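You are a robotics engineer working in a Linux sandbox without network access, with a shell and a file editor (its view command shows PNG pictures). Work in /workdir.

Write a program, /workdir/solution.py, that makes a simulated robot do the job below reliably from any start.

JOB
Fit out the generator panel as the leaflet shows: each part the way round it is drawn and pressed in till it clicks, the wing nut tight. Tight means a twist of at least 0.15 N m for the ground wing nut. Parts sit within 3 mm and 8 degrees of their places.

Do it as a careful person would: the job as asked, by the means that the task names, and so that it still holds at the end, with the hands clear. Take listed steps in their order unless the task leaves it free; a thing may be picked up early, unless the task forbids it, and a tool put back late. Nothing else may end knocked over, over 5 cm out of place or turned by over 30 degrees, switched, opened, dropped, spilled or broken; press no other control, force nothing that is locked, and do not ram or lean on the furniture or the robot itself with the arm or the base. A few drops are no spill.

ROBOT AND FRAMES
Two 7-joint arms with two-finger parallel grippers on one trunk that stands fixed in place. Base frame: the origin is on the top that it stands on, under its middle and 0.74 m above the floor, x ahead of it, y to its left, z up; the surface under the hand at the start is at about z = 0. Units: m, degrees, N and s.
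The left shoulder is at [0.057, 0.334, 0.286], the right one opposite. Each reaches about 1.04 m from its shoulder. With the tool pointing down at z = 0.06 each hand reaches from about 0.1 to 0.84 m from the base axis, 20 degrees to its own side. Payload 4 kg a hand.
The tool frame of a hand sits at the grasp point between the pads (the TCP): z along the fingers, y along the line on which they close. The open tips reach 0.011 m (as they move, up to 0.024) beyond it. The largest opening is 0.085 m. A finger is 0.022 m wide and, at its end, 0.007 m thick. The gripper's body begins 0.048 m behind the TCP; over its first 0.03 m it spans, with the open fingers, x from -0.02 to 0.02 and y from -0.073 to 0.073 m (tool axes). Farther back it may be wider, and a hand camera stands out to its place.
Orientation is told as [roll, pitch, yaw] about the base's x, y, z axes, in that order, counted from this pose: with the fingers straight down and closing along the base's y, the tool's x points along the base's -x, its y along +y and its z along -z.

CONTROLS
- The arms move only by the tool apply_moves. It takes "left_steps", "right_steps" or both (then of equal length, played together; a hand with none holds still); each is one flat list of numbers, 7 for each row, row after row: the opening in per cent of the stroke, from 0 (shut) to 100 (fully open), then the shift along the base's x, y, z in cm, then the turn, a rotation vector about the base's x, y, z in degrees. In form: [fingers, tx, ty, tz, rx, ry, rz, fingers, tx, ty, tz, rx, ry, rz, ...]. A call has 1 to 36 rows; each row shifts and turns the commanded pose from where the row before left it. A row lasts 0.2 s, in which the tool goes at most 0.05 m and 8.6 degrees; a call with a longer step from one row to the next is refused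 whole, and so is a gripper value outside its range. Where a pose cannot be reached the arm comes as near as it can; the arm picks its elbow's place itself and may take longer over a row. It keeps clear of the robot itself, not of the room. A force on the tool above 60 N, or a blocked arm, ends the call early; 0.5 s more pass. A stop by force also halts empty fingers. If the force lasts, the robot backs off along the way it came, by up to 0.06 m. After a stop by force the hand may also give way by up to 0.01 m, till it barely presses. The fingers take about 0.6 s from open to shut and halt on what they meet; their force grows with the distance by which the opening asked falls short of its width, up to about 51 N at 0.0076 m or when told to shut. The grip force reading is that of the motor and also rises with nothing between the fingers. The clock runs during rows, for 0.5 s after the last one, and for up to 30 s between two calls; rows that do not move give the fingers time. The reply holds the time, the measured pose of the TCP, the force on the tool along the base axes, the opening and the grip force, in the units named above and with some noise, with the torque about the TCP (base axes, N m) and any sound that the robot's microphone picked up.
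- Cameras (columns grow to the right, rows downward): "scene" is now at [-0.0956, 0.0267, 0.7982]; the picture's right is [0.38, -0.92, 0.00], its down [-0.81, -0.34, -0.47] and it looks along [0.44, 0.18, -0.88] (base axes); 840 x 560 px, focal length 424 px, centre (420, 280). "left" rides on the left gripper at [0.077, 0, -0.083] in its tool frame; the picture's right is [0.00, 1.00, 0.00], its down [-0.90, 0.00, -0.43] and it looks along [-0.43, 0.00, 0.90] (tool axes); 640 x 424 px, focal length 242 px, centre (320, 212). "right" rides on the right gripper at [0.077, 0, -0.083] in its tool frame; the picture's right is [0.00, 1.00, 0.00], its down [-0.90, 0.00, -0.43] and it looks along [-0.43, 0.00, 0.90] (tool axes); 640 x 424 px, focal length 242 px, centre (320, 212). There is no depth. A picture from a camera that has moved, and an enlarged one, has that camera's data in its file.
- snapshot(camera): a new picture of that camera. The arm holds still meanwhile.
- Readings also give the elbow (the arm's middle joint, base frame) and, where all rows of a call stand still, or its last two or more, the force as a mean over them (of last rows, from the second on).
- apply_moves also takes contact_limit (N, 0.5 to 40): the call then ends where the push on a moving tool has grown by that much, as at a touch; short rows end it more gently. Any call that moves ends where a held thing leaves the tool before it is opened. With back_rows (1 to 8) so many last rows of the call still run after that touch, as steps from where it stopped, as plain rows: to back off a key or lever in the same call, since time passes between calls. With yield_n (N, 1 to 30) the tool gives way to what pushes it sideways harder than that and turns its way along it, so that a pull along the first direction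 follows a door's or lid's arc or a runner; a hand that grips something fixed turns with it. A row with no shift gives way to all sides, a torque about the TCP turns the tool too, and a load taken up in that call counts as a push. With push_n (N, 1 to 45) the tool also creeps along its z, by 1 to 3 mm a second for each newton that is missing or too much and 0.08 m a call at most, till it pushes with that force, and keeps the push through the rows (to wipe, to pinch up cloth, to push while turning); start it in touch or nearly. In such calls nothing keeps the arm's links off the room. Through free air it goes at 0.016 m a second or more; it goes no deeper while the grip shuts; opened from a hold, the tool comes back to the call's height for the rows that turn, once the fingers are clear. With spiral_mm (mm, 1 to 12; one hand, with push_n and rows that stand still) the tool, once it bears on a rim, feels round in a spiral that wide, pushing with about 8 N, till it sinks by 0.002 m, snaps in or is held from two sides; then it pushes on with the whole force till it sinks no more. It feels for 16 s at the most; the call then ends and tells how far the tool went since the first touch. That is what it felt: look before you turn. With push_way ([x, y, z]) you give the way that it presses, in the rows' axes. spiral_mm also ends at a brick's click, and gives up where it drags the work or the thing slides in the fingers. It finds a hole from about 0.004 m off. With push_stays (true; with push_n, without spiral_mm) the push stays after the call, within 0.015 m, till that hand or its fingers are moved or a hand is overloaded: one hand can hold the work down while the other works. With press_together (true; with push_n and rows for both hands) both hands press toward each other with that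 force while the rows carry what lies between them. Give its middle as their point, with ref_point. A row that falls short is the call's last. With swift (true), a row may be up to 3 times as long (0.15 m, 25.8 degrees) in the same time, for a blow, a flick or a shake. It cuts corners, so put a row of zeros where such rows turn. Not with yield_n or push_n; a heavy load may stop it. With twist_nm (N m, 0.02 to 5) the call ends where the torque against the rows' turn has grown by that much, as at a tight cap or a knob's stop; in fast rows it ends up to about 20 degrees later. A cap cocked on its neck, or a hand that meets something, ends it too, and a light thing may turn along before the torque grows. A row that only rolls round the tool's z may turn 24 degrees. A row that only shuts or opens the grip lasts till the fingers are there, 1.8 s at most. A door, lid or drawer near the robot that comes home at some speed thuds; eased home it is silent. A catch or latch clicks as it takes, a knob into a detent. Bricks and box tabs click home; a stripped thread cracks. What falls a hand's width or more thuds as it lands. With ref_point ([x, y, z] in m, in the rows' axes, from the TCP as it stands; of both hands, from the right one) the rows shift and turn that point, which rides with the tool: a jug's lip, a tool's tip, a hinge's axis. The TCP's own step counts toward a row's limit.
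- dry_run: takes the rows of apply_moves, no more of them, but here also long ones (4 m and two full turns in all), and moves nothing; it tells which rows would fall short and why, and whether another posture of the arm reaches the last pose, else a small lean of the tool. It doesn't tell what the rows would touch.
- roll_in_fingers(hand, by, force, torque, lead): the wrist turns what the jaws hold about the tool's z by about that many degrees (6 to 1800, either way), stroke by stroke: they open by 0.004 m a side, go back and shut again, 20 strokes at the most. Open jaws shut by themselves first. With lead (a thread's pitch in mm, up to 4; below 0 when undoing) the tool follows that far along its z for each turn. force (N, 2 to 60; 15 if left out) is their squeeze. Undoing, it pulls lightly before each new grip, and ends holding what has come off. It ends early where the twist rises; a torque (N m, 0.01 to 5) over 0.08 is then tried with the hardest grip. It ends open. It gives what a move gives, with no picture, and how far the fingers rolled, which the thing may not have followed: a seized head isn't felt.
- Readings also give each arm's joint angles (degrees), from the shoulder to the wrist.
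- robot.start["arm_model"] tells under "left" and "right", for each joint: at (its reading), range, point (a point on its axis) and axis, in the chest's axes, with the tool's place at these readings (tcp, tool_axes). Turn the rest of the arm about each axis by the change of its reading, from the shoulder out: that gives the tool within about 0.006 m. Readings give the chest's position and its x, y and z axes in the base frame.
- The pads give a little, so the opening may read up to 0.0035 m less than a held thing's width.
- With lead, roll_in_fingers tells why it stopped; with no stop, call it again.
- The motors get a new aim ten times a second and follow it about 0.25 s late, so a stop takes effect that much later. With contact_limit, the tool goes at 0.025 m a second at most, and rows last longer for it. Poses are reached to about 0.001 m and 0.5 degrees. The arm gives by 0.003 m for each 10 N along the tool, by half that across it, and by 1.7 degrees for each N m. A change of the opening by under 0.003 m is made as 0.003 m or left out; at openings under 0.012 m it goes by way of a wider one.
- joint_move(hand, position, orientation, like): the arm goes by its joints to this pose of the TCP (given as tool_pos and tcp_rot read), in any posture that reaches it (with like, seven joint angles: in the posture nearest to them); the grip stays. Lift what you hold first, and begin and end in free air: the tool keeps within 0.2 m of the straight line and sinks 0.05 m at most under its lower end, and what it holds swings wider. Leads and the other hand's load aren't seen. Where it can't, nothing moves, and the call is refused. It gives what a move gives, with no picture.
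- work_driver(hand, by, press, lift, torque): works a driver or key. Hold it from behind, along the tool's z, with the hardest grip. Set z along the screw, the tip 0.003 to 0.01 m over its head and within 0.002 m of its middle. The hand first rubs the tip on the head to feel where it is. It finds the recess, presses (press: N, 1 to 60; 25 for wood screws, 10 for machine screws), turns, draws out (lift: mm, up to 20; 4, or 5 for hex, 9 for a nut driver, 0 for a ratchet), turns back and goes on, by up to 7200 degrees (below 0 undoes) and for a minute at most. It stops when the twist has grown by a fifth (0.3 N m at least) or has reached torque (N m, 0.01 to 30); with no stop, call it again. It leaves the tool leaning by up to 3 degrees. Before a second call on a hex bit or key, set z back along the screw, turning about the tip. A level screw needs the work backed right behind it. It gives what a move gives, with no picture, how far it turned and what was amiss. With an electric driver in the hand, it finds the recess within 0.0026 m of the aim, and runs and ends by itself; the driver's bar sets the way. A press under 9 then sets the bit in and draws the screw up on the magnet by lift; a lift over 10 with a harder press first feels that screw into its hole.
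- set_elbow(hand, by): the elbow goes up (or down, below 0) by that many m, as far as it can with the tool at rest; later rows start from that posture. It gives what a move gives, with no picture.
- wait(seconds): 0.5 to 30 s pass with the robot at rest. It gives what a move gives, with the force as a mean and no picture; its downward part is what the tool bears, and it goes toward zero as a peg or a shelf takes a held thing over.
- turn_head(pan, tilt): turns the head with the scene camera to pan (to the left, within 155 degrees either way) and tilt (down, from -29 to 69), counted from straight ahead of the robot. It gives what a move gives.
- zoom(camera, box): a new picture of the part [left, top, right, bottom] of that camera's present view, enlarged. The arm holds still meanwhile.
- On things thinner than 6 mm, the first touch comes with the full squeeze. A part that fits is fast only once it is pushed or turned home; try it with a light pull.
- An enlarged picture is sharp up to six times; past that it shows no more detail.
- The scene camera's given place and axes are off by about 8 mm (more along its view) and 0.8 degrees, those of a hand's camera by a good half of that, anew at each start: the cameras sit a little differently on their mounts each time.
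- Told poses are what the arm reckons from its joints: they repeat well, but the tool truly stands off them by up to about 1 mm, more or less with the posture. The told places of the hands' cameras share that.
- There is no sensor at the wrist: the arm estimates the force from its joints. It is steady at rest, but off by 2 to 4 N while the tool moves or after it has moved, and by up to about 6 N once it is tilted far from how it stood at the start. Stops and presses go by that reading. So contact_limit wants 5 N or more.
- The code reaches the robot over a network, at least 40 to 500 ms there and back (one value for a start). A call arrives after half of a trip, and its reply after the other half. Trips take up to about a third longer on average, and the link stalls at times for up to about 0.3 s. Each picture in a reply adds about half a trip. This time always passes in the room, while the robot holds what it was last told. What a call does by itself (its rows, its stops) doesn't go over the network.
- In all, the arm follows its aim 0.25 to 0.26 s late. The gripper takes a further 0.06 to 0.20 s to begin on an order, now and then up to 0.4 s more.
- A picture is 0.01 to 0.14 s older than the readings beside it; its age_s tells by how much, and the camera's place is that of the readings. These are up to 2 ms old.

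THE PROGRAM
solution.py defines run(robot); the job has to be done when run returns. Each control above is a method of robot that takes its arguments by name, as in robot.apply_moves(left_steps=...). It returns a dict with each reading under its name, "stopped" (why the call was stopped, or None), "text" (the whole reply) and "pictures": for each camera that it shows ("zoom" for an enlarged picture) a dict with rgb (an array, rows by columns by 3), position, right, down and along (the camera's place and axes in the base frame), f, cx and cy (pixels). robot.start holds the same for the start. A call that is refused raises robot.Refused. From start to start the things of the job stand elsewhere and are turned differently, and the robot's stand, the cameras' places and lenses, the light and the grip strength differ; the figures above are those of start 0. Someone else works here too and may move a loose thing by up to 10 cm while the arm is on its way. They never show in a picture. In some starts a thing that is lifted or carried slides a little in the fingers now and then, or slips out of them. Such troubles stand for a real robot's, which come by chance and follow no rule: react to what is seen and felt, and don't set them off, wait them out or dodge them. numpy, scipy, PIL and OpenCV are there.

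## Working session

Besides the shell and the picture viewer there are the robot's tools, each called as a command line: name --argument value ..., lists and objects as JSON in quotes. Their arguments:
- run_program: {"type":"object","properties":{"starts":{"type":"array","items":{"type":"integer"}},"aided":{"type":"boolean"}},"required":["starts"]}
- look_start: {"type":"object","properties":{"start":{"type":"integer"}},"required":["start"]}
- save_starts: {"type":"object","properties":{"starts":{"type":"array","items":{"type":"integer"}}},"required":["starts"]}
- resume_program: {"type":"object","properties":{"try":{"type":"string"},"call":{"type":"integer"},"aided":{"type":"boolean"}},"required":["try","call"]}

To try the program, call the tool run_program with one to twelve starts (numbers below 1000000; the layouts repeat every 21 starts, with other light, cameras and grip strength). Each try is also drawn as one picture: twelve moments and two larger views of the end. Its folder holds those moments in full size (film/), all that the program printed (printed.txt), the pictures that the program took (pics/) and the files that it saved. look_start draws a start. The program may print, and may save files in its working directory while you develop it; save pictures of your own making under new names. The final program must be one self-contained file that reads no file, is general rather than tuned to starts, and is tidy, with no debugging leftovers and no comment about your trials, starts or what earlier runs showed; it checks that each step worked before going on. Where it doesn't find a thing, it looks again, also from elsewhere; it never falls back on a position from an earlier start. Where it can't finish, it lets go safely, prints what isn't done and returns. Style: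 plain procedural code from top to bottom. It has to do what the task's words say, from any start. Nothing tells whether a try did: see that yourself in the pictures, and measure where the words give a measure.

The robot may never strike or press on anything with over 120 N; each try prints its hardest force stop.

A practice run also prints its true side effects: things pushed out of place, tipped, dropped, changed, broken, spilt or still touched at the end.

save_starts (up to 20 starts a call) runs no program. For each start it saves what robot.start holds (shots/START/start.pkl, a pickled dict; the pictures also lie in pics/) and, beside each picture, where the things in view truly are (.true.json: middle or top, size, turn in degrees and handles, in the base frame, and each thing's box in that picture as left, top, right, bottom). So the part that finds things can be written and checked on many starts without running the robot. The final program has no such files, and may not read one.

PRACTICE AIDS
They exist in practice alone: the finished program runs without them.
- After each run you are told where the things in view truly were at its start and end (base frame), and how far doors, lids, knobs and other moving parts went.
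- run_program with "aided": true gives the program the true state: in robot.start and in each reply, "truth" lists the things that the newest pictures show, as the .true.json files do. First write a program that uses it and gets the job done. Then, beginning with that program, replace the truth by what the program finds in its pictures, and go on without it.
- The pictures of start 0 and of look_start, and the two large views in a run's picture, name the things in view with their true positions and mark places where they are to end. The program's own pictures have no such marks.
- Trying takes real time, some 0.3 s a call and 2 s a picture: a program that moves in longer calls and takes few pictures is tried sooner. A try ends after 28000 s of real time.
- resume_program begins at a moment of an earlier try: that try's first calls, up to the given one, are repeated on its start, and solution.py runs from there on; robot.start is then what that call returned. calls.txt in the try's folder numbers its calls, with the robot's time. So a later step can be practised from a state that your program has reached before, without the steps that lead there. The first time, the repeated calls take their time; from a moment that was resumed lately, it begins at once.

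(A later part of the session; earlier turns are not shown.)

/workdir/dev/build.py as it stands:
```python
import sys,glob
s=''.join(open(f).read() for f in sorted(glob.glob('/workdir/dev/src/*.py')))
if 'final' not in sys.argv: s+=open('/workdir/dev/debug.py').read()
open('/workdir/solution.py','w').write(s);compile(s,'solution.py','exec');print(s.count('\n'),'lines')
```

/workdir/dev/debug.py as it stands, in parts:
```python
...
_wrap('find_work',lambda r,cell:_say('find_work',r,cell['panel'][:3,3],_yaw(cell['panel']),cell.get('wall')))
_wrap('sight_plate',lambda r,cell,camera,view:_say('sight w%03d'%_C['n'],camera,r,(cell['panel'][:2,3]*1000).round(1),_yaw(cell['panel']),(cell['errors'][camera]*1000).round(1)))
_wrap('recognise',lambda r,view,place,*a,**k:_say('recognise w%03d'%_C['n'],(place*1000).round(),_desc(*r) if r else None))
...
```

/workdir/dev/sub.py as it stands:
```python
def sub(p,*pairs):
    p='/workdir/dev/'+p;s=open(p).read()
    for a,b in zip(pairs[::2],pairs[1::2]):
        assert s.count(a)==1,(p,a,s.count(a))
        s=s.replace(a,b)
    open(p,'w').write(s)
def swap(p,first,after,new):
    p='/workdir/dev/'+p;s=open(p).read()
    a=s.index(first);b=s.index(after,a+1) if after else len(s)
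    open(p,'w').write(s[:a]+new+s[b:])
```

run_program --starts '[0,1]' --aided true

```text
start 0: the program ran to its end; ended at 13 s after 3 calls; force stops 0; side effects: none; picture: runs/013_start0/film.png
truly, at the start (base frame, m): ground collar middle [0.396, 0.312, 0.005], turned 140.0 degrees; square outlet middle [0.451, 0.397, 0.017], turned 151.0 degrees; square outlet middle [0.22, 0.541, 0.017], turned -132.0 degrees; reset breaker middle [0.32, -0.023, 0.011], turned -141.0 degrees; reset breaker middle [0.099, 0.079, 0.011], turned -85.0 degrees; round outlet middle [0.484, -0.103, 0.019], turned -1.0 degrees; accessory port middle [0.367, -0.235, 0.017], turned 137.0 degrees; engine switch middle [0.476, 0.718, 0.014], turned -45.0 degrees; volt meter middle [0.216, 0.73, 0.018], turned 48.0 degrees; hour meter middle [0.323, 0.628, 0.016], turned -46.0 degrees; green pilot light middle [0.368, 0.572, 0.013], turned -13.0 degrees; orange pilot light middle [0.08, 0.408, 0.013], turned -46.0 degrees; dust cap middle [0.165, -0.091, 0.009], turned 171.0 degrees; ground wing nut middle [0.426, 0.119, 0.009], turned 21.0 degrees; generator panel leaflet middle [0.632, 0.175, 0.133], turned -88.0 degrees
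truly, at the end (base frame, m): ground collar middle [0.396, 0.312, 0.005], turned 140.0 degrees; square outlet middle [0.451, 0.397, 0.017], turned 151.0 degrees; square outlet middle [0.22, 0.541, 0.017], turned -132.0 degrees; reset breaker middle [0.32, -0.023, 0.011], turned -141.0 degrees; reset breaker middle [0.099, 0.079, 0.011], turned -85.0 degrees; round outlet middle [0.484, -0.103, 0.019], turned -1.0 degrees; accessory port middle [0.367, -0.235, 0.017], turned 137.0 degrees; engine switch middle [0.476, 0.718, 0.014], turned -45.0 degrees; volt meter middle [0.216, 0.73, 0.018], turned 48.0 degrees; hour meter middle [0.323, 0.628, 0.016], turned -46.0 degrees; green pilot light middle [0.368, 0.572, 0.013], turned -13.0 degrees; orange pilot light middle [0.08, 0.408, 0.013], turned -46.0 degrees; dust cap middle [0.165, -0.091, 0.009], turned 171.0 degrees; ground wing nut middle [0.426, 0.119, 0.009], turned 21.0 degrees; generator panel leaflet middle [0.632, 0.175, 0.133], turned -88.0 degrees
[   0.0] sight w000 scene True [280.7 243.3] -90.0 [  0.    1.5  12.  -12.4  -0.5   0.3]
[   0.0] find_work True [0.281 0.243 0.042] -90.0 0.48000000000000065
[   9.6]    swing right True [-20.   0.  -0.  80.  -0. 100.  -0.] dq 12.0
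[  12.8]    swing left True [ 17.  17.   0. 109.  -6.  74. -59.] dq 0.0
Traceback (most recent call last):
  File "solution.py", line 1692, in run
    try: _run(robot)
         ~~~~^^^^^^^
  File "solution.py", line 1607, in run
    if not (find_work(cell) and all(calibrate(cell, hand) for hand in HANDS)):
                                ~~~^^^^^^^^^^^^^^^^^^^^^^^^^^^^^^^^^^^^^^^^^
  File "solution.py", line 1607, in <genexpr>
    if not (find_work(cell) and all(calibrate(cell, hand) for hand in HANDS)):
                                    ~~~~~~~~~^^^^^^^^^^^^
  File "solution.py", line 1203, in calibrate
    good += sight_plate(cell, hand)
            ~~~~~~~~~~~^^^^^^^^^^^^
  File "solution.py", line 1638, in g
    if after: after(r,*a,**k)
              ~~~~~^^^^^^^^^^
TypeError: <lambda>() missing 1 required positional argument: 'view'
[  12.8] END real 11 {'fit': 0, 'sight_plate': 0, 'find_work': 2, 'way_costs': 0, 'find_route': 0, 'ask': 0, 'swing': 0, 'look': 0}

start 1: the program ran to its end; ended at 17 s after 3 calls; force stops 0; side effects: none; picture: runs/013_start1/film.png
truly, at the start (base frame, m): ground collar middle [0.707, -0.121, 0.005], turned -4.0 degrees; square outlet middle [0.246, 0.101, 0.017], turned -41.0 degrees; square outlet middle [0.269, -0.173, 0.017], turned -119.0 degrees; reset breaker middle [0.533, -0.171, 0.011], turned -116.0 degrees; reset breaker middle [0.717, -0.251, 0.011], turned 129.0 degrees; round outlet middle [0.837, 0.112, 0.019], turned 118.0 degrees; accessory port middle [0.928, 0.002, 0.017], turned 6.0 degrees; engine switch middle [0.427, 0.15, 0.014], turned -64.0 degrees; volt meter middle [0.05, -0.142, 0.018], turned 58.0 degrees; hour meter middle [0.192, -0.032, 0.016], turned 79.0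 degrees; green pilot light middle [0.236, 0.181, 0.013], turned -20.0 degrees; orange pilot light middle [0.357, 0.106, 0.013], turned 132.0 degrees; dust cap middle [0.698, 0.145, 0.009], turned 173.0 degrees; ground wing nut middle [0.599, 0.123, 0.009], turned 107.0 degrees; generator panel leaflet middle [0.537, 0.301, 0.133], turned 0.0 degrees
truly, at the end (base frame, m): ground collar middle [0.707, -0.121, 0.005], turned -4.0 degrees; square outlet middle [0.246, 0.101, 0.017], turned -41.0 degrees; square outlet middle [0.269, -0.173, 0.017], turned -119.0 degrees; reset breaker middle [0.533, -0.171, 0.011], turned -116.0 degrees; reset breaker middle [0.717, -0.251, 0.011], turned 129.0 degrees; round outlet middle [0.837, 0.112, 0.019], turned 118.0 degrees; accessory port middle [0.928, 0.002, 0.017], turned 6.0 degrees; engine switch middle [0.427, 0.15, 0.014], turned -64.0 degrees; volt meter middle [0.05, -0.142, 0.018], turned 58.0 degrees; hour meter middle [0.192, -0.032, 0.016], turned 79.0 degrees; green pilot light middle [0.236, 0.181, 0.013], turned -20.0 degrees; orange pilot light middle [0.357, 0.106, 0.013], turned 132.0 degrees; dust cap middle [0.698, 0.145, 0.009], turned 173.0 degrees; ground wing nut middle [0.599, 0.123, 0.009], turned 107.0 degrees; generator panel leaflet middle [0.537, 0.301, 0.133], turned 0.0 degrees
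[   0.0] sight w000 scene True [521.8 -15.5] -0.3 [ 0.   2.1 19.2 19.4  7.2 -3.8]
[   0.0] find_work True [ 0.522 -0.015  0.042] -0.3 0.46500000000000064
[  10.7]    swing right True [-60.   0.  -0.  80.  -0. 100.  -0.] dq 4.0
[  16.1]    swing left True [34. 37.  0. 70. -0. 72. 56.] dq 1.0
Traceback (most recent call last):
  File "solution.py", line 1692, in run
    try: _run(robot)
         ~~~~^^^^^^^
  File "solution.py", line 1607, in run
    if not (find_work(cell) and all(calibrate(cell, hand) for hand in HANDS)):
                                ~~~^^^^^^^^^^^^^^^^^^^^^^^^^^^^^^^^^^^^^^^^^
  File "solution.py", line 1607, in <genexpr>
    if not (find_work(cell) and all(calibrate(cell, hand) for hand in HANDS)):
                                    ~~~~~~~~~^^^^^^^^^^^^
  File "solution.py", line 1203, in calibrate
    good += sight_plate(cell, hand)
            ~~~~~~~~~~~^^^^^^^^^^^^
  File "solution.py", line 1638, in g
    if after: after(r,*a,**k)
              ~~~~~^^^^^^^^^^
TypeError: <lambda>() missing 1 required positional argument: 'view'
[  16.1] END real 13 {'fit': 0, 'sight_plate': 0, 'find_work': 2, 'way_costs': 0, 'find_route': 0, 'ask': 0, 'swing': 0, 'look': 0}
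```

```bash
cd /workdir/dev; python3 - <<'E'
from sub import *
sub('debug.py',"lambda r,cell,camera,view:","lambda r,cell,camera,view=None:",
"""    if after: after(r,*a,**k)""","""    try: after and after(r,*a,**k)
        except Exception as e: print('debug error',name,repr(e))""")
E
cd ..; python3 dev/build.py
```

```text
1695 lines
```

run_program --starts '[0,1]' --aided true

```text
start 0: the program ran to its end; ended at 1031 s after 569 calls; force stops 0; side effects: none; picture: runs/014_start0/film.png
truly, at the start (base frame, m): ground collar middle [0.396, 0.312, 0.005], turned 140.0 degrees; square outlet middle [0.451, 0.397, 0.017], turned 151.0 degrees; square outlet middle [0.22, 0.541, 0.017], turned -132.0 degrees; reset breaker middle [0.32, -0.023, 0.011], turned -141.0 degrees; reset breaker middle [0.099, 0.079, 0.011], turned -85.0 degrees; round outlet middle [0.484, -0.103, 0.019], turned -1.0 degrees; accessory port middle [0.367, -0.235, 0.017], turned 137.0 degrees; engine switch middle [0.476, 0.718, 0.014], turned -45.0 degrees; volt meter middle [0.216, 0.73, 0.018], turned 48.0 degrees; hour meter middle [0.323, 0.628, 0.016], turned -46.0 degrees; green pilot light middle [0.368, 0.572, 0.013], turned -13.0 degrees; orange pilot light middle [0.08, 0.408, 0.013], turned -46.0 degrees; dust cap middle [0.165, -0.091, 0.009], turned 171.0 degrees; ground wing nut middle [0.426, 0.119, 0.009], turned 21.0 degrees; generator panel leaflet middle [0.632, 0.175, 0.133], turned -88.0 degrees
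truly, at the end (base frame, m): ground collar middle [0.33, 0.095, 0.05], turned 81.0 degrees; square outlet middle [0.259, 0.34, 0.037], turned -90.0 degrees; square outlet middle [0.259, 0.405, 0.037], turned -90.0 degrees; reset breaker middle [0.259, 0.285, 0.042], turned -90.0 degrees; reset breaker middle [0.259, 0.161, 0.042], turned -91.0 degrees; round outlet middle [0.259, 0.223, 0.035], turned 30.0 degrees; accessory port middle [0.259, 0.102, 0.037], turned -160.0 degrees; engine switch middle [0.331, 0.41, 0.042], turned -90.0 degrees; volt meter middle [0.331, 0.345, 0.036], turned -90.0 degrees; hour meter middle [0.331, 0.27, 0.038], turned -90.0 degrees; green pilot light middle [0.331, 0.208, 0.042], turned -72.0 degrees; orange pilot light middle [0.331, 0.161, 0.042], turned -133.0 degrees; dust cap middle [0.259, 0.102, 0.054], turned 171.0 degrees; ground wing nut middle [0.331, 0.095, 0.063], turned 111.0 degrees
 pose is now the measured one None
[ 974.5]    press 8 {'spiral_mm': 3} z 68.0 -> 68.8 [259.6 104. ] F [ 0.7 -0.3  2.1] gap 30.1 
[ 974.5] set_in True [ 1.7 -1.9  2. ] [-0.1 -0.4 -0.2]
[ 976.6]    ! apply_moves None snap
[ 977.4]    ! apply_moves None pop
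[ 977.4]    press 28 {} z 65.5 -> 66.3 [260.5 104.7] F [ 1.  -1.7 11.3] gap 30.1 snappop
[ 977.4] clicks_home True
[ 980.4] sits_right w108 True accessory port at [260.6 102.2  36.5] yaw 60.0 lean 0 | true accessory port d [ 1.6  0.2 -1.5] yaw -165.0 tilt 0
[ 980.4] STEP DONE accessory port
[ 980.4] === STEP ('dust cap', (148, -36, 11)) call 544
[ 980.4] plan right cost 3.8 direct True pitch 12
[ 982.2]    swing left True [-150.    0.    0.   80.    0.  100.    0.] dq 16.0
[ 984.4]    swing right True [ 65.  22.   0. 126.  -2.  43.  -4.] dq 2.0
[ 984.4] recognise w110 [164. -91.   9.] dust cap at [168.  -90.4   8.6] yaw 0.0 lean 0 | true dust cap d [ 3.   0.6 -0.4] yaw 171.0 tilt 0
[ 984.4] plan right cost 3.5 direct True pitch 12
[ 992.1] pick_up True F [ 2.3 -0.9  0.9] gap 25.2 width 26.9
[ 993.4]    swing left True [-150.    0.    0.   80.    0.  100.    0.] dq 16.0
[ 996.1]    swing right True [65. 39.  0. 81. -1. 72. -4.] dq 2.0
[ 996.1] in hand w111 True [ 2.  -1.8 -0.5] [-5.5  0.5 -0.9] dust cap at [260.8  99.5 124. ] yaw -0.7 lean 5 | true dust cap d [ 3.8  1.5 -1. ] yaw 171.0 tilt 0
[ 996.1] aim [2.3 0.8 0.1] [-0.   0.   0.1]
[1001.6]    press 8 {} z 83.0 -> 83.9 [258.8 101. ] F [ 2.5 -0.2  2.1] gap 26.2 
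[1019.6]    press 8 {'spiral_mm': 3} z 81.8 -> 82.5 [260.7  99.8] F [2.3 3.4 3. ] gap 26.2 
[1019.6] set_in True [ 1.7 -0.9  2. ] [ 0.8 -0.1  0.8]
[1021.8]    ! apply_moves None snap, snap
[1022.6]    press 28 {} z 79.0 -> 79.0 [260.2 101.9] F [-0.2  2.8 13.2] gap 26.2 snap, snap
[1022.6] clicks_home True
[1025.4] sits_right w112 True dust cap at [261.  102.2  55.1] yaw 0.1 lean 0 | true dust cap d [2.  0.2 1.1] yaw 171.0 tilt 0
[1025.4] STEP DONE dust cap
All parts are fitted.
[1026.9]    swing left True [-150.    0.    0.   80.    0.  100.    0.] dq 16.0
[1031.2]    swing right True [-20.   0.  -0.  80.  -0. 100.  -0.] dq 8.0
[1031.2] END real 1022 {'fit': 18, 'sight_plate': 2, 'find_work': 2, 'way_costs': 11, 'find_route': 2, 'ask': 2, 'swing': 3, 'look': 2, 'recognise': 33, 'forget': 0, 'search': 31, 'plan_step': 14, 'pick_up': 0, 'bring': 1, 'measure_in_hand': 1, 'set_down': 1, 'aim': 2, 'press': 0, 'set_in': 0, 'sits_right': 1, 'do_step': 39, 'twist_of': 0, 'tighten': 0, 'clicks_home': 0}

start 1: the program ran to its end; ended at 1279 s after 620 calls; force stops 0; side effects: none; picture: runs/014_start1/film.png
truly, at the start (base frame, m): ground collar middle [0.707, -0.121, 0.005], turned -4.0 degrees; square outlet middle [0.246, 0.101, 0.017], turned -41.0 degrees; square outlet middle [0.269, -0.173, 0.017], turned -119.0 degrees; reset breaker middle [0.533, -0.171, 0.011], turned -116.0 degrees; reset breaker middle [0.717, -0.251, 0.011], turned 129.0 degrees; round outlet middle [0.837, 0.112, 0.019], turned 118.0 degrees; accessory port middle [0.928, 0.002, 0.017], turned 6.0 degrees; engine switch middle [0.427, 0.15, 0.014], turned -64.0 degrees; volt meter middle [0.05, -0.142, 0.018], turned 58.0 degrees; hour meter middle [0.192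, -0.032, 0.016], turned 79.0 degrees; green pilot light middle [0.236, 0.181, 0.013], turned -20.0 degrees; orange pilot light middle [0.357, 0.106, 0.013], turned 132.0 degrees; dust cap middle [0.698, 0.145, 0.009], turned 173.0 degrees; ground wing nut middle [0.599, 0.123, 0.009], turned 107.0 degrees; generator panel leaflet middle [0.537, 0.301, 0.133], turned 0.0 degrees
truly, at the end (base frame, m): ground collar middle [0.654, 0.031, 0.05], turned -35.0 degrees; square outlet middle [0.41, -0.041, 0.037], turned 0.0 degrees; square outlet middle [0.345, -0.041, 0.037], turned 0.0 degrees; reset breaker middle [0.465, -0.041, 0.042], turned 180.0 degrees; reset breaker middle [0.589, -0.041, 0.042], turned -180.0 degrees; round outlet middle [0.527, -0.041, 0.035], turned 121.0 degrees; accessory port middle [0.648, -0.041, 0.037], turned 44.0 degrees; engine switch middle [0.34, 0.031, 0.042], turned 0.0 degrees; volt meter middle [0.405, 0.031, 0.036], turned 0.0 degrees; hour meter middle [0.48, 0.031, 0.038], turned 0.0 degrees; green pilot light middle [0.542, 0.031, 0.042], turned -79.0 degrees; orange pilot light middle [0.589, 0.031, 0.042], turned 72.0 degrees; dust cap middle [0.648, -0.041, 0.054], turned 172.0 degrees; ground wing nut middle [0.655, 0.031, 0.063], turned 176.0 degrees; generator panel leaflet middle [0.537, 0.301, 0.133], turned 0.0 degrees
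8.9 -40.3] F [-6.8 -3.  14.7] gap 30.1 
[1209.0]    press 45 {} z 66.0 -> 66.1 [648.9 -40.3] F [-12.2  -4.9  27.4] gap 30.1 
[1209.0] clicks_home False
[1213.0] sits_right w100 True accessory port at [647.1 -41.3  36.7] yaw 0.2 lean 0 | true accessory port d [-0.9 -0.3 -1.3] yaw 44.0 tilt 0
[1221.4]    ! apply_moves None snap
[1222.5]    press 28 {} z 77.6 -> 77.6 [645.6 -42.8] F [-9.8 -4.2 15.1] gap 14.9 snap
[1222.5] clicks_home True
[1224.4] fingertips True
[1224.4] STEP DONE accessory port
[1224.4] === STEP ('dust cap', (148, -36, 11)) call 576
[1224.4] plan left cost 3.8 direct True pitch 12
[1224.4]    route 2
[1230.8]    swing right True [-60.   0.  -0.  80.  -0. 100.  -0.] dq 3.0
[1234.3]    swing left True [  6.  54. -12.  62.   1.  57.  46.] dq 2.0
[1234.3] recognise w102 [697. 146.   9.] dust cap at [697.6 145.4   8.9] yaw 0.0 lean 0 | true dust cap d [-0.4  0.4 -0.1] yaw 173.0 tilt 0
[1234.3] plan left cost 3.1 direct True pitch 12
[1244.5] pick_up True F [ 0.7 -0.7 -2. ] gap 25.7 width 26.9
[1246.6]    swing left True [ 25.  54. -12.  53.   4.  64.  27.] dq 0.0
[1246.6] in hand w103 True [-0.8  1.2 -2.9] [ 8.6  4.8 -0.1] dust cap at [647.1 -38.7 122. ] yaw 0.5 lean 10 | true dust cap d [-0.9  2.3 -2. ] yaw 174.0 tilt 0
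[1246.6] aim [ 0.4 -1.1 -0. ] [ 0. -0. -0.]
[1254.3]    press 8 {} z 84.9 -> 84.5 [646.3 -37.7] F [-1.2  0.1  2.2] gap 26.7 
[1265.5]    ! apply_moves stopped in row 6 (left hand): it sank and bears again, or is held from two sides; the commanded pose is now the measured one None
[1266.7]    press 8 {'spiral_mm': 3} z 80.9 -> 80.9 [646.6 -37.5] F [-0.8 -1.9  0.1] gap 26.7 
[1266.7] set_in True [-0.2  0.5 -1.9] [ 0.5  0.8 -0.6]
[1269.3]    ! apply_moves None snap
[1270.5]    press 28 {} z 78.9 -> 78.9 [646.6 -37.5] F [-9.5  3.9 17. ] gap 26.7 snap
[1270.5] clicks_home True
[1274.0] sits_right w104 True dust cap at [647.9 -40.4  55. ] yaw 0.3 lean 0 | true dust cap d [-0.1  0.6  1. ] yaw 172.0 tilt 0
[1274.0] STEP DONE dust cap
All parts are fitted.
[1278.5]    swing left True [ 10.   0.   0.  80.   0. 100.   0.] dq 2.0
[1278.5] END real 1237 {'fit': 17, 'sight_plate': 1, 'find_work': 2, 'way_costs': 10, 'find_route': 3, 'ask': 2, 'swing': 3, 'look': 1, 'recognise': 32, 'search': 24, 'plan_step': 13, 'forget': 0, 'pick_up': 0, 'bring': 2, 'measure_in_hand': 1, 'aim': 2, 'press': 0, 'set_in': 0, 'sits_right': 1, 'do_step': 40, 'twist_of': 0, 'tighten': 0, 'clicks_home': 0, 'set_down': 1, 'put_aside': 1, 'press_with_fingertips': 0}
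```

```bash
cd /workdir; grep -v "swing\|route" runs/014_start0/printed.txt | cut -c1-200 | head -230
```

```text
[   0.0] sight w000 scene True [280.7 243.3] -90.0 [  0.    1.5  12.  -12.4  -0.5   0.3]
[   0.0] find_work True [0.281 0.243 0.042] -90.0 0.48000000000000065
[  12.8] sight w001 left True [292.1 240.3] -89.7 [-3.6  1.4  1.   2.  -5.   4.5]
[  20.7] sight w002 left True [292.9 247.3] -89.8 [-7.8 -3.5 -0.1  4.5 -5.1  5.2]
[  25.4] sight w003 left True [293.9 248.7] -90.0 [ -6.5  -6.6  -2.5  -3.8 -14.1   5.7]
[  38.1] sight w004 right True [293.9 248.8] -90.0 [-2.9 -2.   6.5 -2.7 -1.8  2.8]
[  43.7] sight w005 right True [294.1 248.9] -90.0 [ -2.3  -9.1   3.1 -17.7  -2.    3.2]
[  57.9] sight w006 right True [294.6 249.5] -90.0 [  1.7  -6.6   4.3 -10.7  -9.3   0.7]
[  66.8] sight w007 scene True [294.7 249.5] -90.0 [ 0.4 -4.1 18.4 -3.4 -1.5 -1.2]
[  69.4] recognise w010 [499. -99.  12.] round outlet at [ 483.9 -103.1   18.5] yaw -1.0 lean 0 | true round outlet d [-0.1 -0.1 -0.5] yaw -1.0 tilt 0
[  69.4] recognise w011 [459. 405.  12.] square outlet at [450.7 397.1  16.5] yaw 150.9 lean 0 | true square outlet d [-0.3  0.1 -0.5] yaw 151.0 tilt 0
[  69.4] recognise w012 [ 371. -239.   12.] accessory port at [ 366.2 -235.1   16.6] yaw 0.0 lean 0 | true accessory port d [-0.8 -0.1 -0.4] yaw 137.0 tilt 0
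[  69.4] recognise w013 [467. 697.  12.] engine switch at [475.3 718.3  13.4] yaw -45.2 lean 80 | true engine switch d [-0.7  0.3 -0.6] yaw -45.0 tilt 79
[  69.4] recognise w014 [91. 77. 12.] reset breaker at [99.2 78.8 10.5] yaw 95.0 lean 80 | true reset breaker d [ 0.2 -0.2 -0.5] yaw -85.0 tilt 79
[  69.4] recognise w015 [367. 569.  12.] green pilot light at [367.5 571.5  12.5] yaw 0.0 lean 0 | true green pilot light d [-0.5 -0.5 -0.5] yaw -13.0 tilt 0
[  69.4] recognise w016 [315. -15.  12.] reset breaker at [319.5 -23.1  10.5] yaw 39.4 lean 80 | true reset breaker d [-0.5 -0.1 -0.5] yaw -141.0 tilt 79
[  69.4] recognise w017 [163. -91.  12.] dust cap at [164.4 -90.8   8.9] yaw -0.0 lean 0 | true dust cap d [-0.6  0.2 -0.1] yaw 171.0 tilt 0
[  69.4] recognise w018 [419. 117.  12.] ground wing nut at [425.6 119.2   8.5] yaw 21.2 lean 0 | true ground wing nut d [-0.4  0.2 -0.5] yaw 21.0 tilt 0
[  89.2] recognise w020 [227. 533.  12.] square outlet at [220.6 542.1  16. ] yaw -131.9 lean 0 | true square outlet d [ 0.6  1.1 -1. ] yaw -132.0 tilt 0
[  89.2] recognise w021 [347. 633.  12.] hour meter at [322.4 628.3  14.9] yaw -45.1 lean 0 | true hour meter d [-0.6  0.3 -1.1] yaw -46.0 tilt 0
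[  89.2] recognise w022 [ 83. 405.  12.] orange pilot light at [ 81.  409.7  12.7] yaw 0.0 lean 0 | true orange pilot light d [ 1.   1.7 -0.3] yaw -46.0 tilt 0
[  99.7] recognise w024 [399. 313.  12.] ground collar at [397.8 313.    4.5] yaw 0.0 lean 0 | true ground collar d [ 1.8  1.  -0.5] yaw 140.0 tilt 0
[  99.7] recognise w025 [471. 377.  12.] square outlet at [453.7 398.5  16.6] yaw 150.9 lean 0 | true square outlet d [ 2.7  1.5 -0.4] yaw 151.0 tilt 0
[ 123.5] recognise w030 [207. 713.  12.] volt meter at [215.9 728.3  17.5] yaw 47.7 lean 0 | true volt meter d [-0.1 -1.7 -0.5] yaw 48.0 tilt 0
[ 123.5] search True []
[ 123.5] === STEP ('ground collar', (153.8, 36, 3)) call 58
[ 123.5] plan left cost 21.2 direct False pitch 36
[ 131.2] recognise w032 [398. 313.   5.] ground collar at [394.6 311.9   4.6] yaw -0.0 lean 0 | true ground collar d [-1.4 -0.1 -0.4] yaw 140.0 tilt 0
[ 131.2] plan left cost 20.6 direct False pitch 36
[ 141.7] recognise w034 [395. 312.   5.] ground collar at [395.4 310.7   5.3] yaw 0.0 lean 0 | true ground collar d [-0.6 -1.3  0.3] yaw 140.0 tilt 0
[ 141.7] plan left cost 19.0 direct False pitch 36
[ 150.2] pick_up True F [-0.2  2.2 -2. ] gap 17.1 width 17.4
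[ 153.5] in hand w035 True [ 1.1 -0.6 -1. ] [0.3 0.8 0.2] ground collar at [454.9 208.1  73.4] yaw -59.8 lean 1 | true ground collar d [-0.1 -2.9  0.4] yaw 80.0 tilt 0
[ 159.9] set_down True ground collar at [454.6 209.7   5. ] yaw -60.1 lean 0 | true ground collar d [-0.4 -2.3 -0. ] yaw 79.0 tilt 0
[ 159.9] plan right cost 3.4 direct True pitch 0
[ 175.3] recognise w037 [455. 210.   5.] ground collar at [458.5 212.6   5. ] yaw -0.0 lean 0 | true ground collar d [3.5 0.6 0. ] yaw 79.0 tilt 0
[ 175.3] plan right cost 2.6 direct True pitch 0
[ 184.5] pick_up True F [ 1.  -1.8  1.5] gap 17.8 width 17.4
[ 187.2] in hand w038 True [4.3 0.3 1.1] [-1.2  1.2 -1.4] ground collar at [334.9  96.3 121.4] yaw -1.5 lean 2 | true ground collar d [4.9 2.3 2.4] yaw 80.0 tilt 0
[ 187.2] aim [3.5 0.6 0.5] [-0.  0.  0.]
[ 193.2]    press 8 {} z 79.3 -> 80.1 [330.6  95.5] F [4.3 2.5 3.2] gap 17.8 
[ 193.2] set_in True [ 1.7  0.1 10.1] [-0.2 -0.3 -0.4]
[ 195.9] sits_right w039 True ground collar at [334.2  96.3  50.1] yaw 0.1 lean 0 | true ground collar d [4.2 1.3 0.1] yaw 81.0 tilt 0
[ 195.9] STEP DONE ground collar
[ 195.9] === STEP ('ground wing nut', (153.8, 36, 12)) call 97
[ 195.9] plan right cost 4.0 direct True pitch 0
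[ 198.5] recognise w041 [430. 119.   8.] ground wing nut at [429.6 117.9   8.5] yaw 21.0 lean 0 | true ground wing nut d [ 3.6 -1.1 -0.5] yaw 21.0 tilt 0
[ 198.5] plan right cost 3.6 direct True pitch 0
[ 206.7] pick_up True F [-1.2  0.2  3.2] gap 16.8 width 16.9
[ 212.1] in hand w042 True [-0.3 -3.   0.6] [ 0.4 -0.3 -0. ] ground wing nut at [333.6  96.9 133.6] yaw 120.1 lean 0 | true ground wing nut d [1.6 3.9 0.6] yaw 120.0 tilt 1
[ 212.1] aim [ 1.  -3.   0.2] [ 0.  0. -0.]
[ 217.7]    press 8 {} z 86.7 -> 86.7 [329.7  97.3] F [ 1.3 -1.7  3.9] gap 16.8 
[ 217.7] set_in True [ 0.5 -0.1  6.4] [ 0.1 -0.1  0.1]
[ 380.2]    ! apply_moves stopped in row 5 (right hand): the torque grew by the amount asked; the commanded pose is now the measured one None
[ 385.6]    twist -0.004
[ 391.9]    twist 0.220
[ 398.2]    twist 0.262
[ 404.6]    twist 0.312
[ 404.6] tighten True
[ 406.9] sits_right w043 True ground wing nut at [332.8  98.1  62.7] yaw 85.9 lean 0 | true ground wing nut d [ 1.8  3.1 -0.3] yaw 111.0 tilt 0
[ 406.9] STEP DONE ground wing nut
[ 406.9] === STEP ('hour meter', (-20, 36, 0)) call 201
[ 406.9] plan left cost 3.7 direct True pitch 12
[ 417.4] recognise w045 [322. 628.  15.] hour meter at [322.7 625.8  15.5] yaw -45.5 lean 0 | true hour meter d [-0.3 -2.2 -0.5] yaw -46.0 tilt 0
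[ 417.4] plan left cost 2.8 direct True pitch 12
[ 426.4] pick_up True F [-0.3  1.2 -2.6] gap 50.0 width 50.0
[ 429.7] in hand w046 True [ 1.7  1.6 -0.3] [-0.7 -0.  -0. ] hour meter at [332.4 267.2 107.7] yaw -90.0 lean 1 | true hour meter d [-1.6 -1.8 -0.3] yaw -90.0 tilt 1
[ 429.7] aim [ 0.6 -0.6  0.2] [-0.   0.   0.1]
[ 435.9]    press 8 {} z 67.0 -> 67.1 [327.3 270.2] F [-1.8  2.9  1.2] gap 50.0 
[ 435.9] set_in True [0.3 0.3 0.5] [-0.2 -0.  -0.1]
[ 438.1]    ! apply_moves None snap
[ 438.8]    press 28 {} z 65.6 -> 65.6 [326.9 269.8] F [-2.   2.7  5.8] gap 50.0 snap
[ 438.8] clicks_home True
[ 441.8] sits_right w047 True hour meter at [330.1 268.9  37.9] yaw -89.9 lean 0 | true hour meter d [-0.9 -1.1 -0.1] yaw -90.0 tilt 0
[ 441.8] STEP DONE hour meter
[ 441.8] === STEP ('volt meter', (-95, 36, 0)) call 222
[ 441.8] plan left cost 3.9 direct True pitch 0
[ 446.2] recognise w049 [216. 728.  17.] volt meter at [216.7 728.1  17.1] yaw 47.8 lean 0 | true volt meter d [ 0.7 -1.9 -0.9] yaw 48.0 tilt 0
[ 446.2] plan left cost 3.2 direct True pitch 0
[ 454.8] pick_up True F [-0.4  0.5 -2.2] gap 47.9 width 48.0
[ 459.2] in hand w050 True [ 1.3 -1.2 -0. ] [-0.2 -0.1 -0. ] volt meter at [329.8 343.3 105.5] yaw -90.0 lean 0 | true volt meter d [-1.2 -0.7 -0.5] yaw -90.0 tilt 0
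[ 459.2] aim [ 0.4 -1.  -0.3] [-0.   0.   0.1]
[ 465.6]    press 8 {} z 65.4 -> 65.4 [330.8 345.7] F [ 0.6 -0.1  0.7] gap 47.9 
[ 465.6] set_in True [-0.2  0.2  1. ] [ 0.3 -0.1 -0. ]
[ 468.5]    press 28 {} z 65.1 -> 65.4 [330.8 345.7] F [-1.6 -1.3  5.6] gap 47.9 
[ 470.7]    ! apply_moves None snap
[ 471.5]    press 45 {} z 63.7 -> 63.7 [330.1 345.6] F [-3.4 -1.   7.7] gap 47.9 snap
[ 471.5] clicks_home True
[ 474.7] sits_right w051 True volt meter at [329.6 344.1  35.4] yaw -89.9 lean 0 | true volt meter d [-1.4 -0.9 -0.6] yaw -90.0 tilt 0
[ 474.7] STEP DONE volt meter
[ 474.7] === STEP ('engine switch', (-160, 36, 0)) call 243
[ 474.7] plan left cost 9.8 direct True pitch 24
[ 481.0] recognise w053 [475. 718.  13.] engine switch at [475.3 715.6  13.7] yaw -45.3 lean 80 | true engine switch d [-0.7 -2.4 -0.3] yaw -45.0 tilt 79
[ 481.0] plan left cost 8.7 direct True pitch 24
[ 490.1] pick_up True F [ 0.2 -2.6 -4. ] gap 33.9 width 34.0
[ 497.8] in hand w054 True [ 0.3 -0.9 -0.4] [0.3 0.8 0.4] engine switch at [330.1 409.  111. ] yaw -89.4 lean 1 | true engine switch d [-1.9  0.  -1. ] yaw -90.0 tilt 1
[ 497.8] aim [ 0.2 -0.7 -0.3] [ 0. -0.  0.]
[ 504.0]    press 8 {} z 70.4 -> 70.5 [331.1 402.9] F [-0.3  2.   1.8] gap 33.9 
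[ 504.0] set_in True [-0.4  0.1  1.4] [-0.1  0.3  0.2]
[ 506.9]    press 28 {} z 70.1 -> 70.5 [331.1 402.8] F [-2.7  0.   5.1] gap 33.9 
[ 509.1]    ! apply_moves None snap
[ 509.9]    press 45 {} z 67.8 -> 67.9 [330.3 403. ] F [-3.9  2.3  3.1] gap 33.9 snap
[ 509.9] clicks_home True
[ 512.6] sits_right w055 True engine switch at [329.9 409.2  41.2] yaw -90.0 lean 0 | true engine switch d [-1.1 -0.8 -0.8] yaw -90.0 tilt 0
[ 512.6] STEP DONE engine switch
[ 512.6] === STEP ('green pilot light', (42, 36, 0)) call 266
[ 512.6] plan left cost 3.5 direct True pitch 0
[ 515.9] recognise w057 [368. 571.  12.] green pilot light at [367.6 570.   12.5] yaw 0.0 lean 0 | true green pilot light d [-0.4 -2.  -0.5] yaw -13.0 tilt 0
[ 515.9] plan left cost 3.0 direct True pitch 0
[ 523.8] pick_up True F [ 0.3 -0.1 -1.5] gap 21.7 width 21.9
[ 527.3] in hand w058 True [-0.2 -1.2 -0.6] [ 0.4 -0.3 -0.1] green pilot light at [329.7 206.4 111.9] yaw -60.0 lean 1 | true green pilot light d [-1.3 -1.6 -0.1] yaw -72.0 tilt 0
[ 527.3] aim [-0.4 -1.2 -0.2] [0. 0. 0.]
[ 533.0]    press 8 {} z 68.3 -> 68.4 [331.2 207.3] F [-0.2 -0.3  1.9] gap 21.7 
[ 533.0] set_in True [ 0.2 -0.   0.3] [0.  0.2 0.1]
[ 535.2]    ! apply_moves None snap
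[ 536.0]    press 28 {} z 67.3 -> 67.3 [331.3 207. ] F [-0.8 -2.   5.6] gap 21.7 snap
[ 536.0] clicks_home True
[ 538.7] sits_right w059 True green pilot light at [329.4 207.3  42.3] yaw -60.0 lean 0 | true green pilot light d [-1.6 -0.7  0.3] yaw -72.0 tilt 0
[ 538.7] STEP DONE green pilot light
[ 538.7] === STEP ('orange pilot light', (89, 36, 0)) call 285
[ 538.7] plan left cost 15.8 direct False pitch 36
[ 544.1] recognise w061 [ 81. 410.  13.] orange pilot light at [ 80.2 406.1  12.7] yaw -0.0 lean 0 | true orange pilot light d [ 0.2 -1.9 -0.3] yaw -46.0 tilt 0
[ 544.1] plan left cost 15.2 direct False pitch 36
[ 552.4] pick_up True F [-1.2  2.1 -2.2] gap 21.7 width 21.9
[ 558.5] in hand w062 True [ 1.5  0.1 -3.5] [1.2 0.  0.5] orange pilot light at [453.8 207.8  79. ] yaw -119.7 lean 1 | true orange pilot light d [-2.2 -1.2  0. ] yaw -162.0 tilt 0
[ 564.9] set_down True orange pilot light at [454.6 210.   12.7] yaw -120.2 lean 0 | true orange pilot light d [-1.4 -1.  -0.3] yaw -162.0 tilt 0
[ 564.9] plan right cost 2.7 direct True pitch 0
[ 580.1] recognise w064 [455. 210.  13.] orange pilot light at [459.6 211.3  12.7] yaw -0.0 lean 0 | true orange pilot light d [ 3.6  0.3 -0.3] yaw -162.0 tilt 0
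[ 580.1] plan right cost 1.8 direct True pitch 0
[ 588.2] pick_up True F [ 1.5  0.2 -1. ] gap 22.0 width 21.9
[ 590.4] in hand w065 True [ 4.  -0.8  0.1] [-0.3 -0.7  0.1] orange pilot light at [333.6 161.7 113.1] yaw 30.2 lean 1 | true orange pilot light d [3.6 2.7 1.1] yaw -132.0 tilt 0
[ 590.4] aim [4.6 0.  0.6] [-0.  0.  0.]
[ 596.2]    press 8 {} z 79.6 -> 79.6 [331.3 162.3] F [1.6 3.6 3.9] gap 22.0 
[ 612.4]    ! apply_moves stopped in row 8 (right hand): it sank and bears again, or is held from two sides; the commanded pose is now the measured one None
[ 613.2]    press 8 {'spiral_mm': 3} z 69.1 -> 69.6 [330.8 163.5] F [ 0.3 -0.4  2. ] gap 22.0 
[ 613.2] set_in True [0.5 0.9 1.4] [-1.7  0.1 -1. ]
[ 615.3]    ! apply_moves None snap
[ 616.1]    press 28 {} z 67.6 -> 67.6 [331.1 163.7] F [-1.4 -5.1 15.1] gap 22.0 snap
[ 616.1] clicks_home True
[ 618.9] sits_right w066 True orange pilot light at [334.7 162.8  43.1] yaw 30.0 lean 0 | true orange pilot light d [3.7 1.8 1.1] yaw -133.0 tilt 0
[ 618.9] STEP DONE orange pilot light
[ 618.9] === STEP ('square outlet', (-155, -36, 0)) call 324
[ 618.9] plan left cost 6.2 direct True pitch 24
[ 628.2] recognise w068 [221. 542.  16.] square outlet at [219.5 538.5  16.6] yaw -131.9 lean 0 | true square outlet d [-0.5 -2.5 -0.4] yaw -132.0 tilt 0
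[ 628.2] plan left cost 5.3 direct True pitch 24
[ 637.1] pick_up True F [-1.2  2.9 -2.1] gap 39.9 width 40.0
[ 640.0] in hand w069 True [-0.5  0.8 -1. ] [-0.5  0.3  0.3] square outlet at [259.2 404.7 105.6] yaw -89.6 lean 1 | true square outlet d [ 0.2 -1.3 -0.4] yaw -90.0 tilt 1
[ 640.0] aim [ 1.2  0.1 -0.5] [-0. -0. -0.]
[ 646.4]    press 8 {} z 70.7 -> 70.7 [257.9 407. ] F [ 2.9 -0.3 -1.3] gap 39.9 
[ 646.4] set_in True [-0.4  0.3  1.7] [0.2 0.1 0.2]
[ 648.5]    ! apply_moves None snap
[ 649.3]    press 28 {} z 69.3 -> 69.3 [258.3 407.1] F [2.6 0.3 0. ] gap 39.9 snap
[ 649.3] clicks_home True
[ 651.7] sits_right w070 True square outlet at [258.7 403.2  36.3] yaw -90.0 lean 0 | true square outlet d [-0.3 -1.8 -0.7] yaw -90.0 tilt 0
[ 651.7] STEP DONE square outlet
[ 651.7] === STEP ('square outlet', (-90, -36, 0)) call 344
[ 651.7] plan left cost 6.9 direct True pitch 12
[ 659.2] recognise w072 [450. 395.  17.] square outlet at [450.  396.6  16.6] yaw 150.9 lean 0 | true square outlet d [-1.  -0.4 -0.4] yaw 151.0 tilt 0
[ 659.2] plan left cost 5.7 direct True pitch 12
[ 668.4] pick_up True F [-0.9  1.2 -1.7] gap 39.9 width 40.0
[ 674.4] in hand w073 True [ 1.6 -1.6 -0.2] [-0.7  0.2  0. ] square outlet at [257.2 337.9 106.1] yaw -90.0 lean 1 | true square outlet d [-0.8 -2.1  0.1] yaw -90.0 tilt 0
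[ 674.4] aim [ 0.9 -0.9 -0.2] [-0.   0.   0.1]
[ 680.7]    press 8 {} z 68.9 -> 69.2 [258.8 340.4] F [ 0.9  1.8 -0.4] gap 39.9 
[ 680.7] set_in True [-0.2  0.6  1.4] [ 0.2  0.  -0.1]
[ 682.9]    ! apply_moves None snap
[ 683.7]    press 28 {} z 68.1 -> 68.1 [258.7 339.8] F [-0.7  1.6  2.7] gap 39.9 snap
[ 683.7] clicks_home True
[ 686.5] sits_right w074 True square outlet at [257.7 338.6  36.6] yaw -89.9 lean 0 | true square outlet d [-1.3 -1.4 -0.4] yaw -90.0 tilt 0
[ 686.5] STEP DONE square outlet
[ 686.5] === STEP ('reset breaker', (-35, -36, 0)) call 364
[ 686.5] plan right cost 16.7 direct False pitch 48
[ 698.8] recognise w076 [320. -23.  10.] reset breaker at [322.8 -24.3  10. ] yaw 39.4 lean 80 | true reset breaker d [ 2.8 -1.3 -1. ] yaw -141.0 tilt 79
[ 698.8] plan right cost 16.0 direct False pitch 48
[ 708.1] pick_up True F [ 2.  -1.9  1.7] gap 33.9 width 34.0
[ 717.0] in hand w077 True [ 0.5 -3.9 -0.3] [-1.5  0.9 -0.2] reset breaker at [457.7 132.   86.8] yaw 119.6 lean 2 | true reset breaker d [2.7 3.  1.8] yaw -61.0 tilt 1
[ 721.6]    ! apply_moves stopped in row 12 (right hand): the force on the tool changed by as much as was asked; the commanded pose now lies on the row's li None
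[ 723.9] set_down True reset breaker at [455.2 129.7  19.9] yaw 120.2 lean 0 | true reset breaker d [3.2 3.7 1.9] yaw -60.0 tilt 0
[ 723.9] plan right cost 2.5 direct True pitch 0
[ 729.1] recognise w079 [455. 130.  20.] reset breaker at [453.7 128.5  17.5] yaw 120.0 lean 0 | true reset breaker d [ 1.7  2.5 -0.5] yaw -60.0 tilt 0
[ 729.1] plan right cost 1.9 direct True pitch 0
[ 737.2] pick_up True F [ 1.8 -1.6  1.4] gap 33.9 width 34.0
[ 742.1] in hand w080 True [ 1.  -3.2 -0.3] [ 0.8  0.1 -0.2] reset breaker at [261.6 285.4 110.9] yaw 89.7 lean 1 | true reset breaker d [ 3.6  2.4 -0.1] yaw -90.0 tilt 1
[ 742.1] aim [ 1.7 -2.9 -0. ] [ 0.   0.  -0.1]
[ 748.3]    press 8 {} z 72.2 -> 72.4 [258.4 285.3] F [1.1 3.2 3.3] gap 33.9 
[ 748.3] set_in True [ 0.4 -0.3  5.6] [-0.2 -0.  -0. ]
[ 751.2]    press 28 {} z 68.4 -> 68.6 [259.2 286.2] F [-1.7 -1.8 16.9] gap 33.9 
[ 753.4]    ! apply_moves None snap
[ 754.2]    press 45 {} z 65.6 -> 65.6 [258.9 286.6] F [-2.5 -5.3 25.1] gap 33.9 snap
[ 754.2] clicks_home True
[ 756.9] sits_right w081 True reset breaker at [261.6 286.1  41.5] yaw 89.9 lean 0 | true reset breaker d [ 2.6  1.1 -0.5] yaw -90.0 tilt 0
[ 756.9] STEP DONE reset breaker
[ 756.9] === STEP ('reset breaker', (89, -36, 0)) call 406
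[ 756.9] plan right cost 12.5 direct False pitch 72
[ 763.5] recognise w083 [99. 79. 11.] reset breaker at [102.3  80.8  10.5] yaw 95.1 lean 80 | true reset breaker d [ 3.3  1.8 -0.5] yaw -85.0 tilt 79
[ 763.5] plan right cost 11.8 direct False pitch 72
[ 772.5] pick_up True F [ 0.2 -1.1  2.7] gap 33.9 width 34.0
[ 777.5] in hand w084 True [ 1.3 -0.6  0.4] [ 0.2 -0.6 -0.1] reset breaker at [455.9  89.1  78.9] yaw 58.7 lean 79 | true reset breaker d [ 1.9  2.1 -0.1] yaw -121.0 tilt 79
[ 784.2] set_down True reset breaker at [453.9  89.2  11.5] yaw 59.2 lean 80 | true reset breaker d [1.9 2.2 0.5] yaw -121.0 tilt 79
[ 784.2] plan left cost 16.2 direct False pitch 36
[ 795.8] recognise w086 [454.  89.  11.] reset breaker at [450.1  86.6  10.6] yaw 59.6 lean 80 | true reset breaker d [-1.9 -0.4 -0.4] yaw -121.0 tilt 79
[ 795.8] plan left cost 14.7 direct False pitch 36
[ 804.6] pick_up True F [-1.   0.6 -3.2] gap 33.9 width 34.0
[ 810.8] in hand w087 True [-1.3  1.2  1.2] [-0.4  0.   0.3] reset breaker at [453.9 207.7  88.1] yaw 120.3 lean 1 | true reset breaker d [-2.1 -0.3  0.1] yaw -60.0 tilt 1
[ 817.6] set_down True reset breaker at [454.9 209.3  18.5] yaw 119.8 lean 0 | true reset breaker d [-2.1 -0.7  0.5] yaw -60.0 tilt 0
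[ 817.6] plan right cost 2.7 direct True pitch 0
[ 832.2] recognise w089 [455. 209.  18.] reset breaker at [460.  208.9  17.6] yaw 120.0 lean 0 | true reset breaker d [ 3.  -1.1 -0.4] yaw -60.0 tilt 0
[ 832.2] plan right cost 1.9 direct True pitch 0
[ 840.1] pick_up True F [-0.9 -1.3  0.7] gap 22.0 width 22.0
[ 844.4] in hand w090 True [-3.  -0.5 -0.1] [ 0.6 -0.9  1.1] reset breaker at [259.6 157.3 111.8] yaw 91.2 lean 1 | true reset breaker d [ 3.6 -2.7  0.8] yaw -90.0 tilt 1
[ 844.4] aim [-1.2 -2.2 -0.1] [ 0.  -0.   0.2]
[ 850.6]    press 8 {} z 86.1 -> 86.1 [260.  163.4] F [-0.4 -1.6  3.4] gap 22.0 
[ 856.1]    ! apply_moves stopped in row 10 (right hand): it sank and bears again, or is held from two sides; the commanded pose is now the measured one None
[ 856.9]    press 8 {'spiral_mm': 3} z 69.7 -> 70.1 [261.3 160.4] F [ 1.  -0.1  1.7] gap 22.0 
[ 856.9] set_in True [-1.5 -1.4  2.5] [-0.1 -1.4  0. ]
[ 859.1]    ! apply_moves None snap
[ 859.9]    press 28 {} z 67.6 -> 67.6 [261.5 161. ] F [-0.9 -4.5 12.9] gap 22.0 snap
[ 859.9] clicks_home True
[ 862.8] sits_right w091 True reset breaker at [260.9 159.3  41.4] yaw 90.2 lean 0 | true reset breaker d [ 1.9 -1.7 -0.6] yaw -91.0 tilt 0
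[ 862.8] STEP DONE reset breaker
[ 862.8] === STEP ('round outlet', (27, -36, 0)) call 466
[ 862.8] plan right cost 2.1 direct True pitch 0
[ 866.9] recognise w093 [ 484. -103.   18.] None
[ 866.9] recognise w094 [ 475. -111.   12.] None
[ 874.7] recognise w096 [499. -99.  12.] round outlet at [ 484.  -103.1   18.5] yaw -1.0 lean 0 | true round outlet d [-0.  -0.1 -0.5] yaw -1.0 tilt 0
[ 874.7] search True []
[ 874.7] plan right cost 2.1 direct True pitch 0
[ 881.8] recognise w098 [ 484. -103.   18.] round outlet at [ 488.  -104.4   19.2] yaw -1.0 lean 0 | true round outlet d [ 4.  -1.4  0.2] yaw -1.0 tilt 0
[ 881.8] plan right cost 1.5 direct True pitch 0
[ 890.2]    ! apply_moves stopped in row 4 (right hand): the held thing left the tool; the commanded pose is now the measured one None
[ 890.2] pick_up True F [ 0.1 -1.6  2.4] gap 12.9 width 49.8
```

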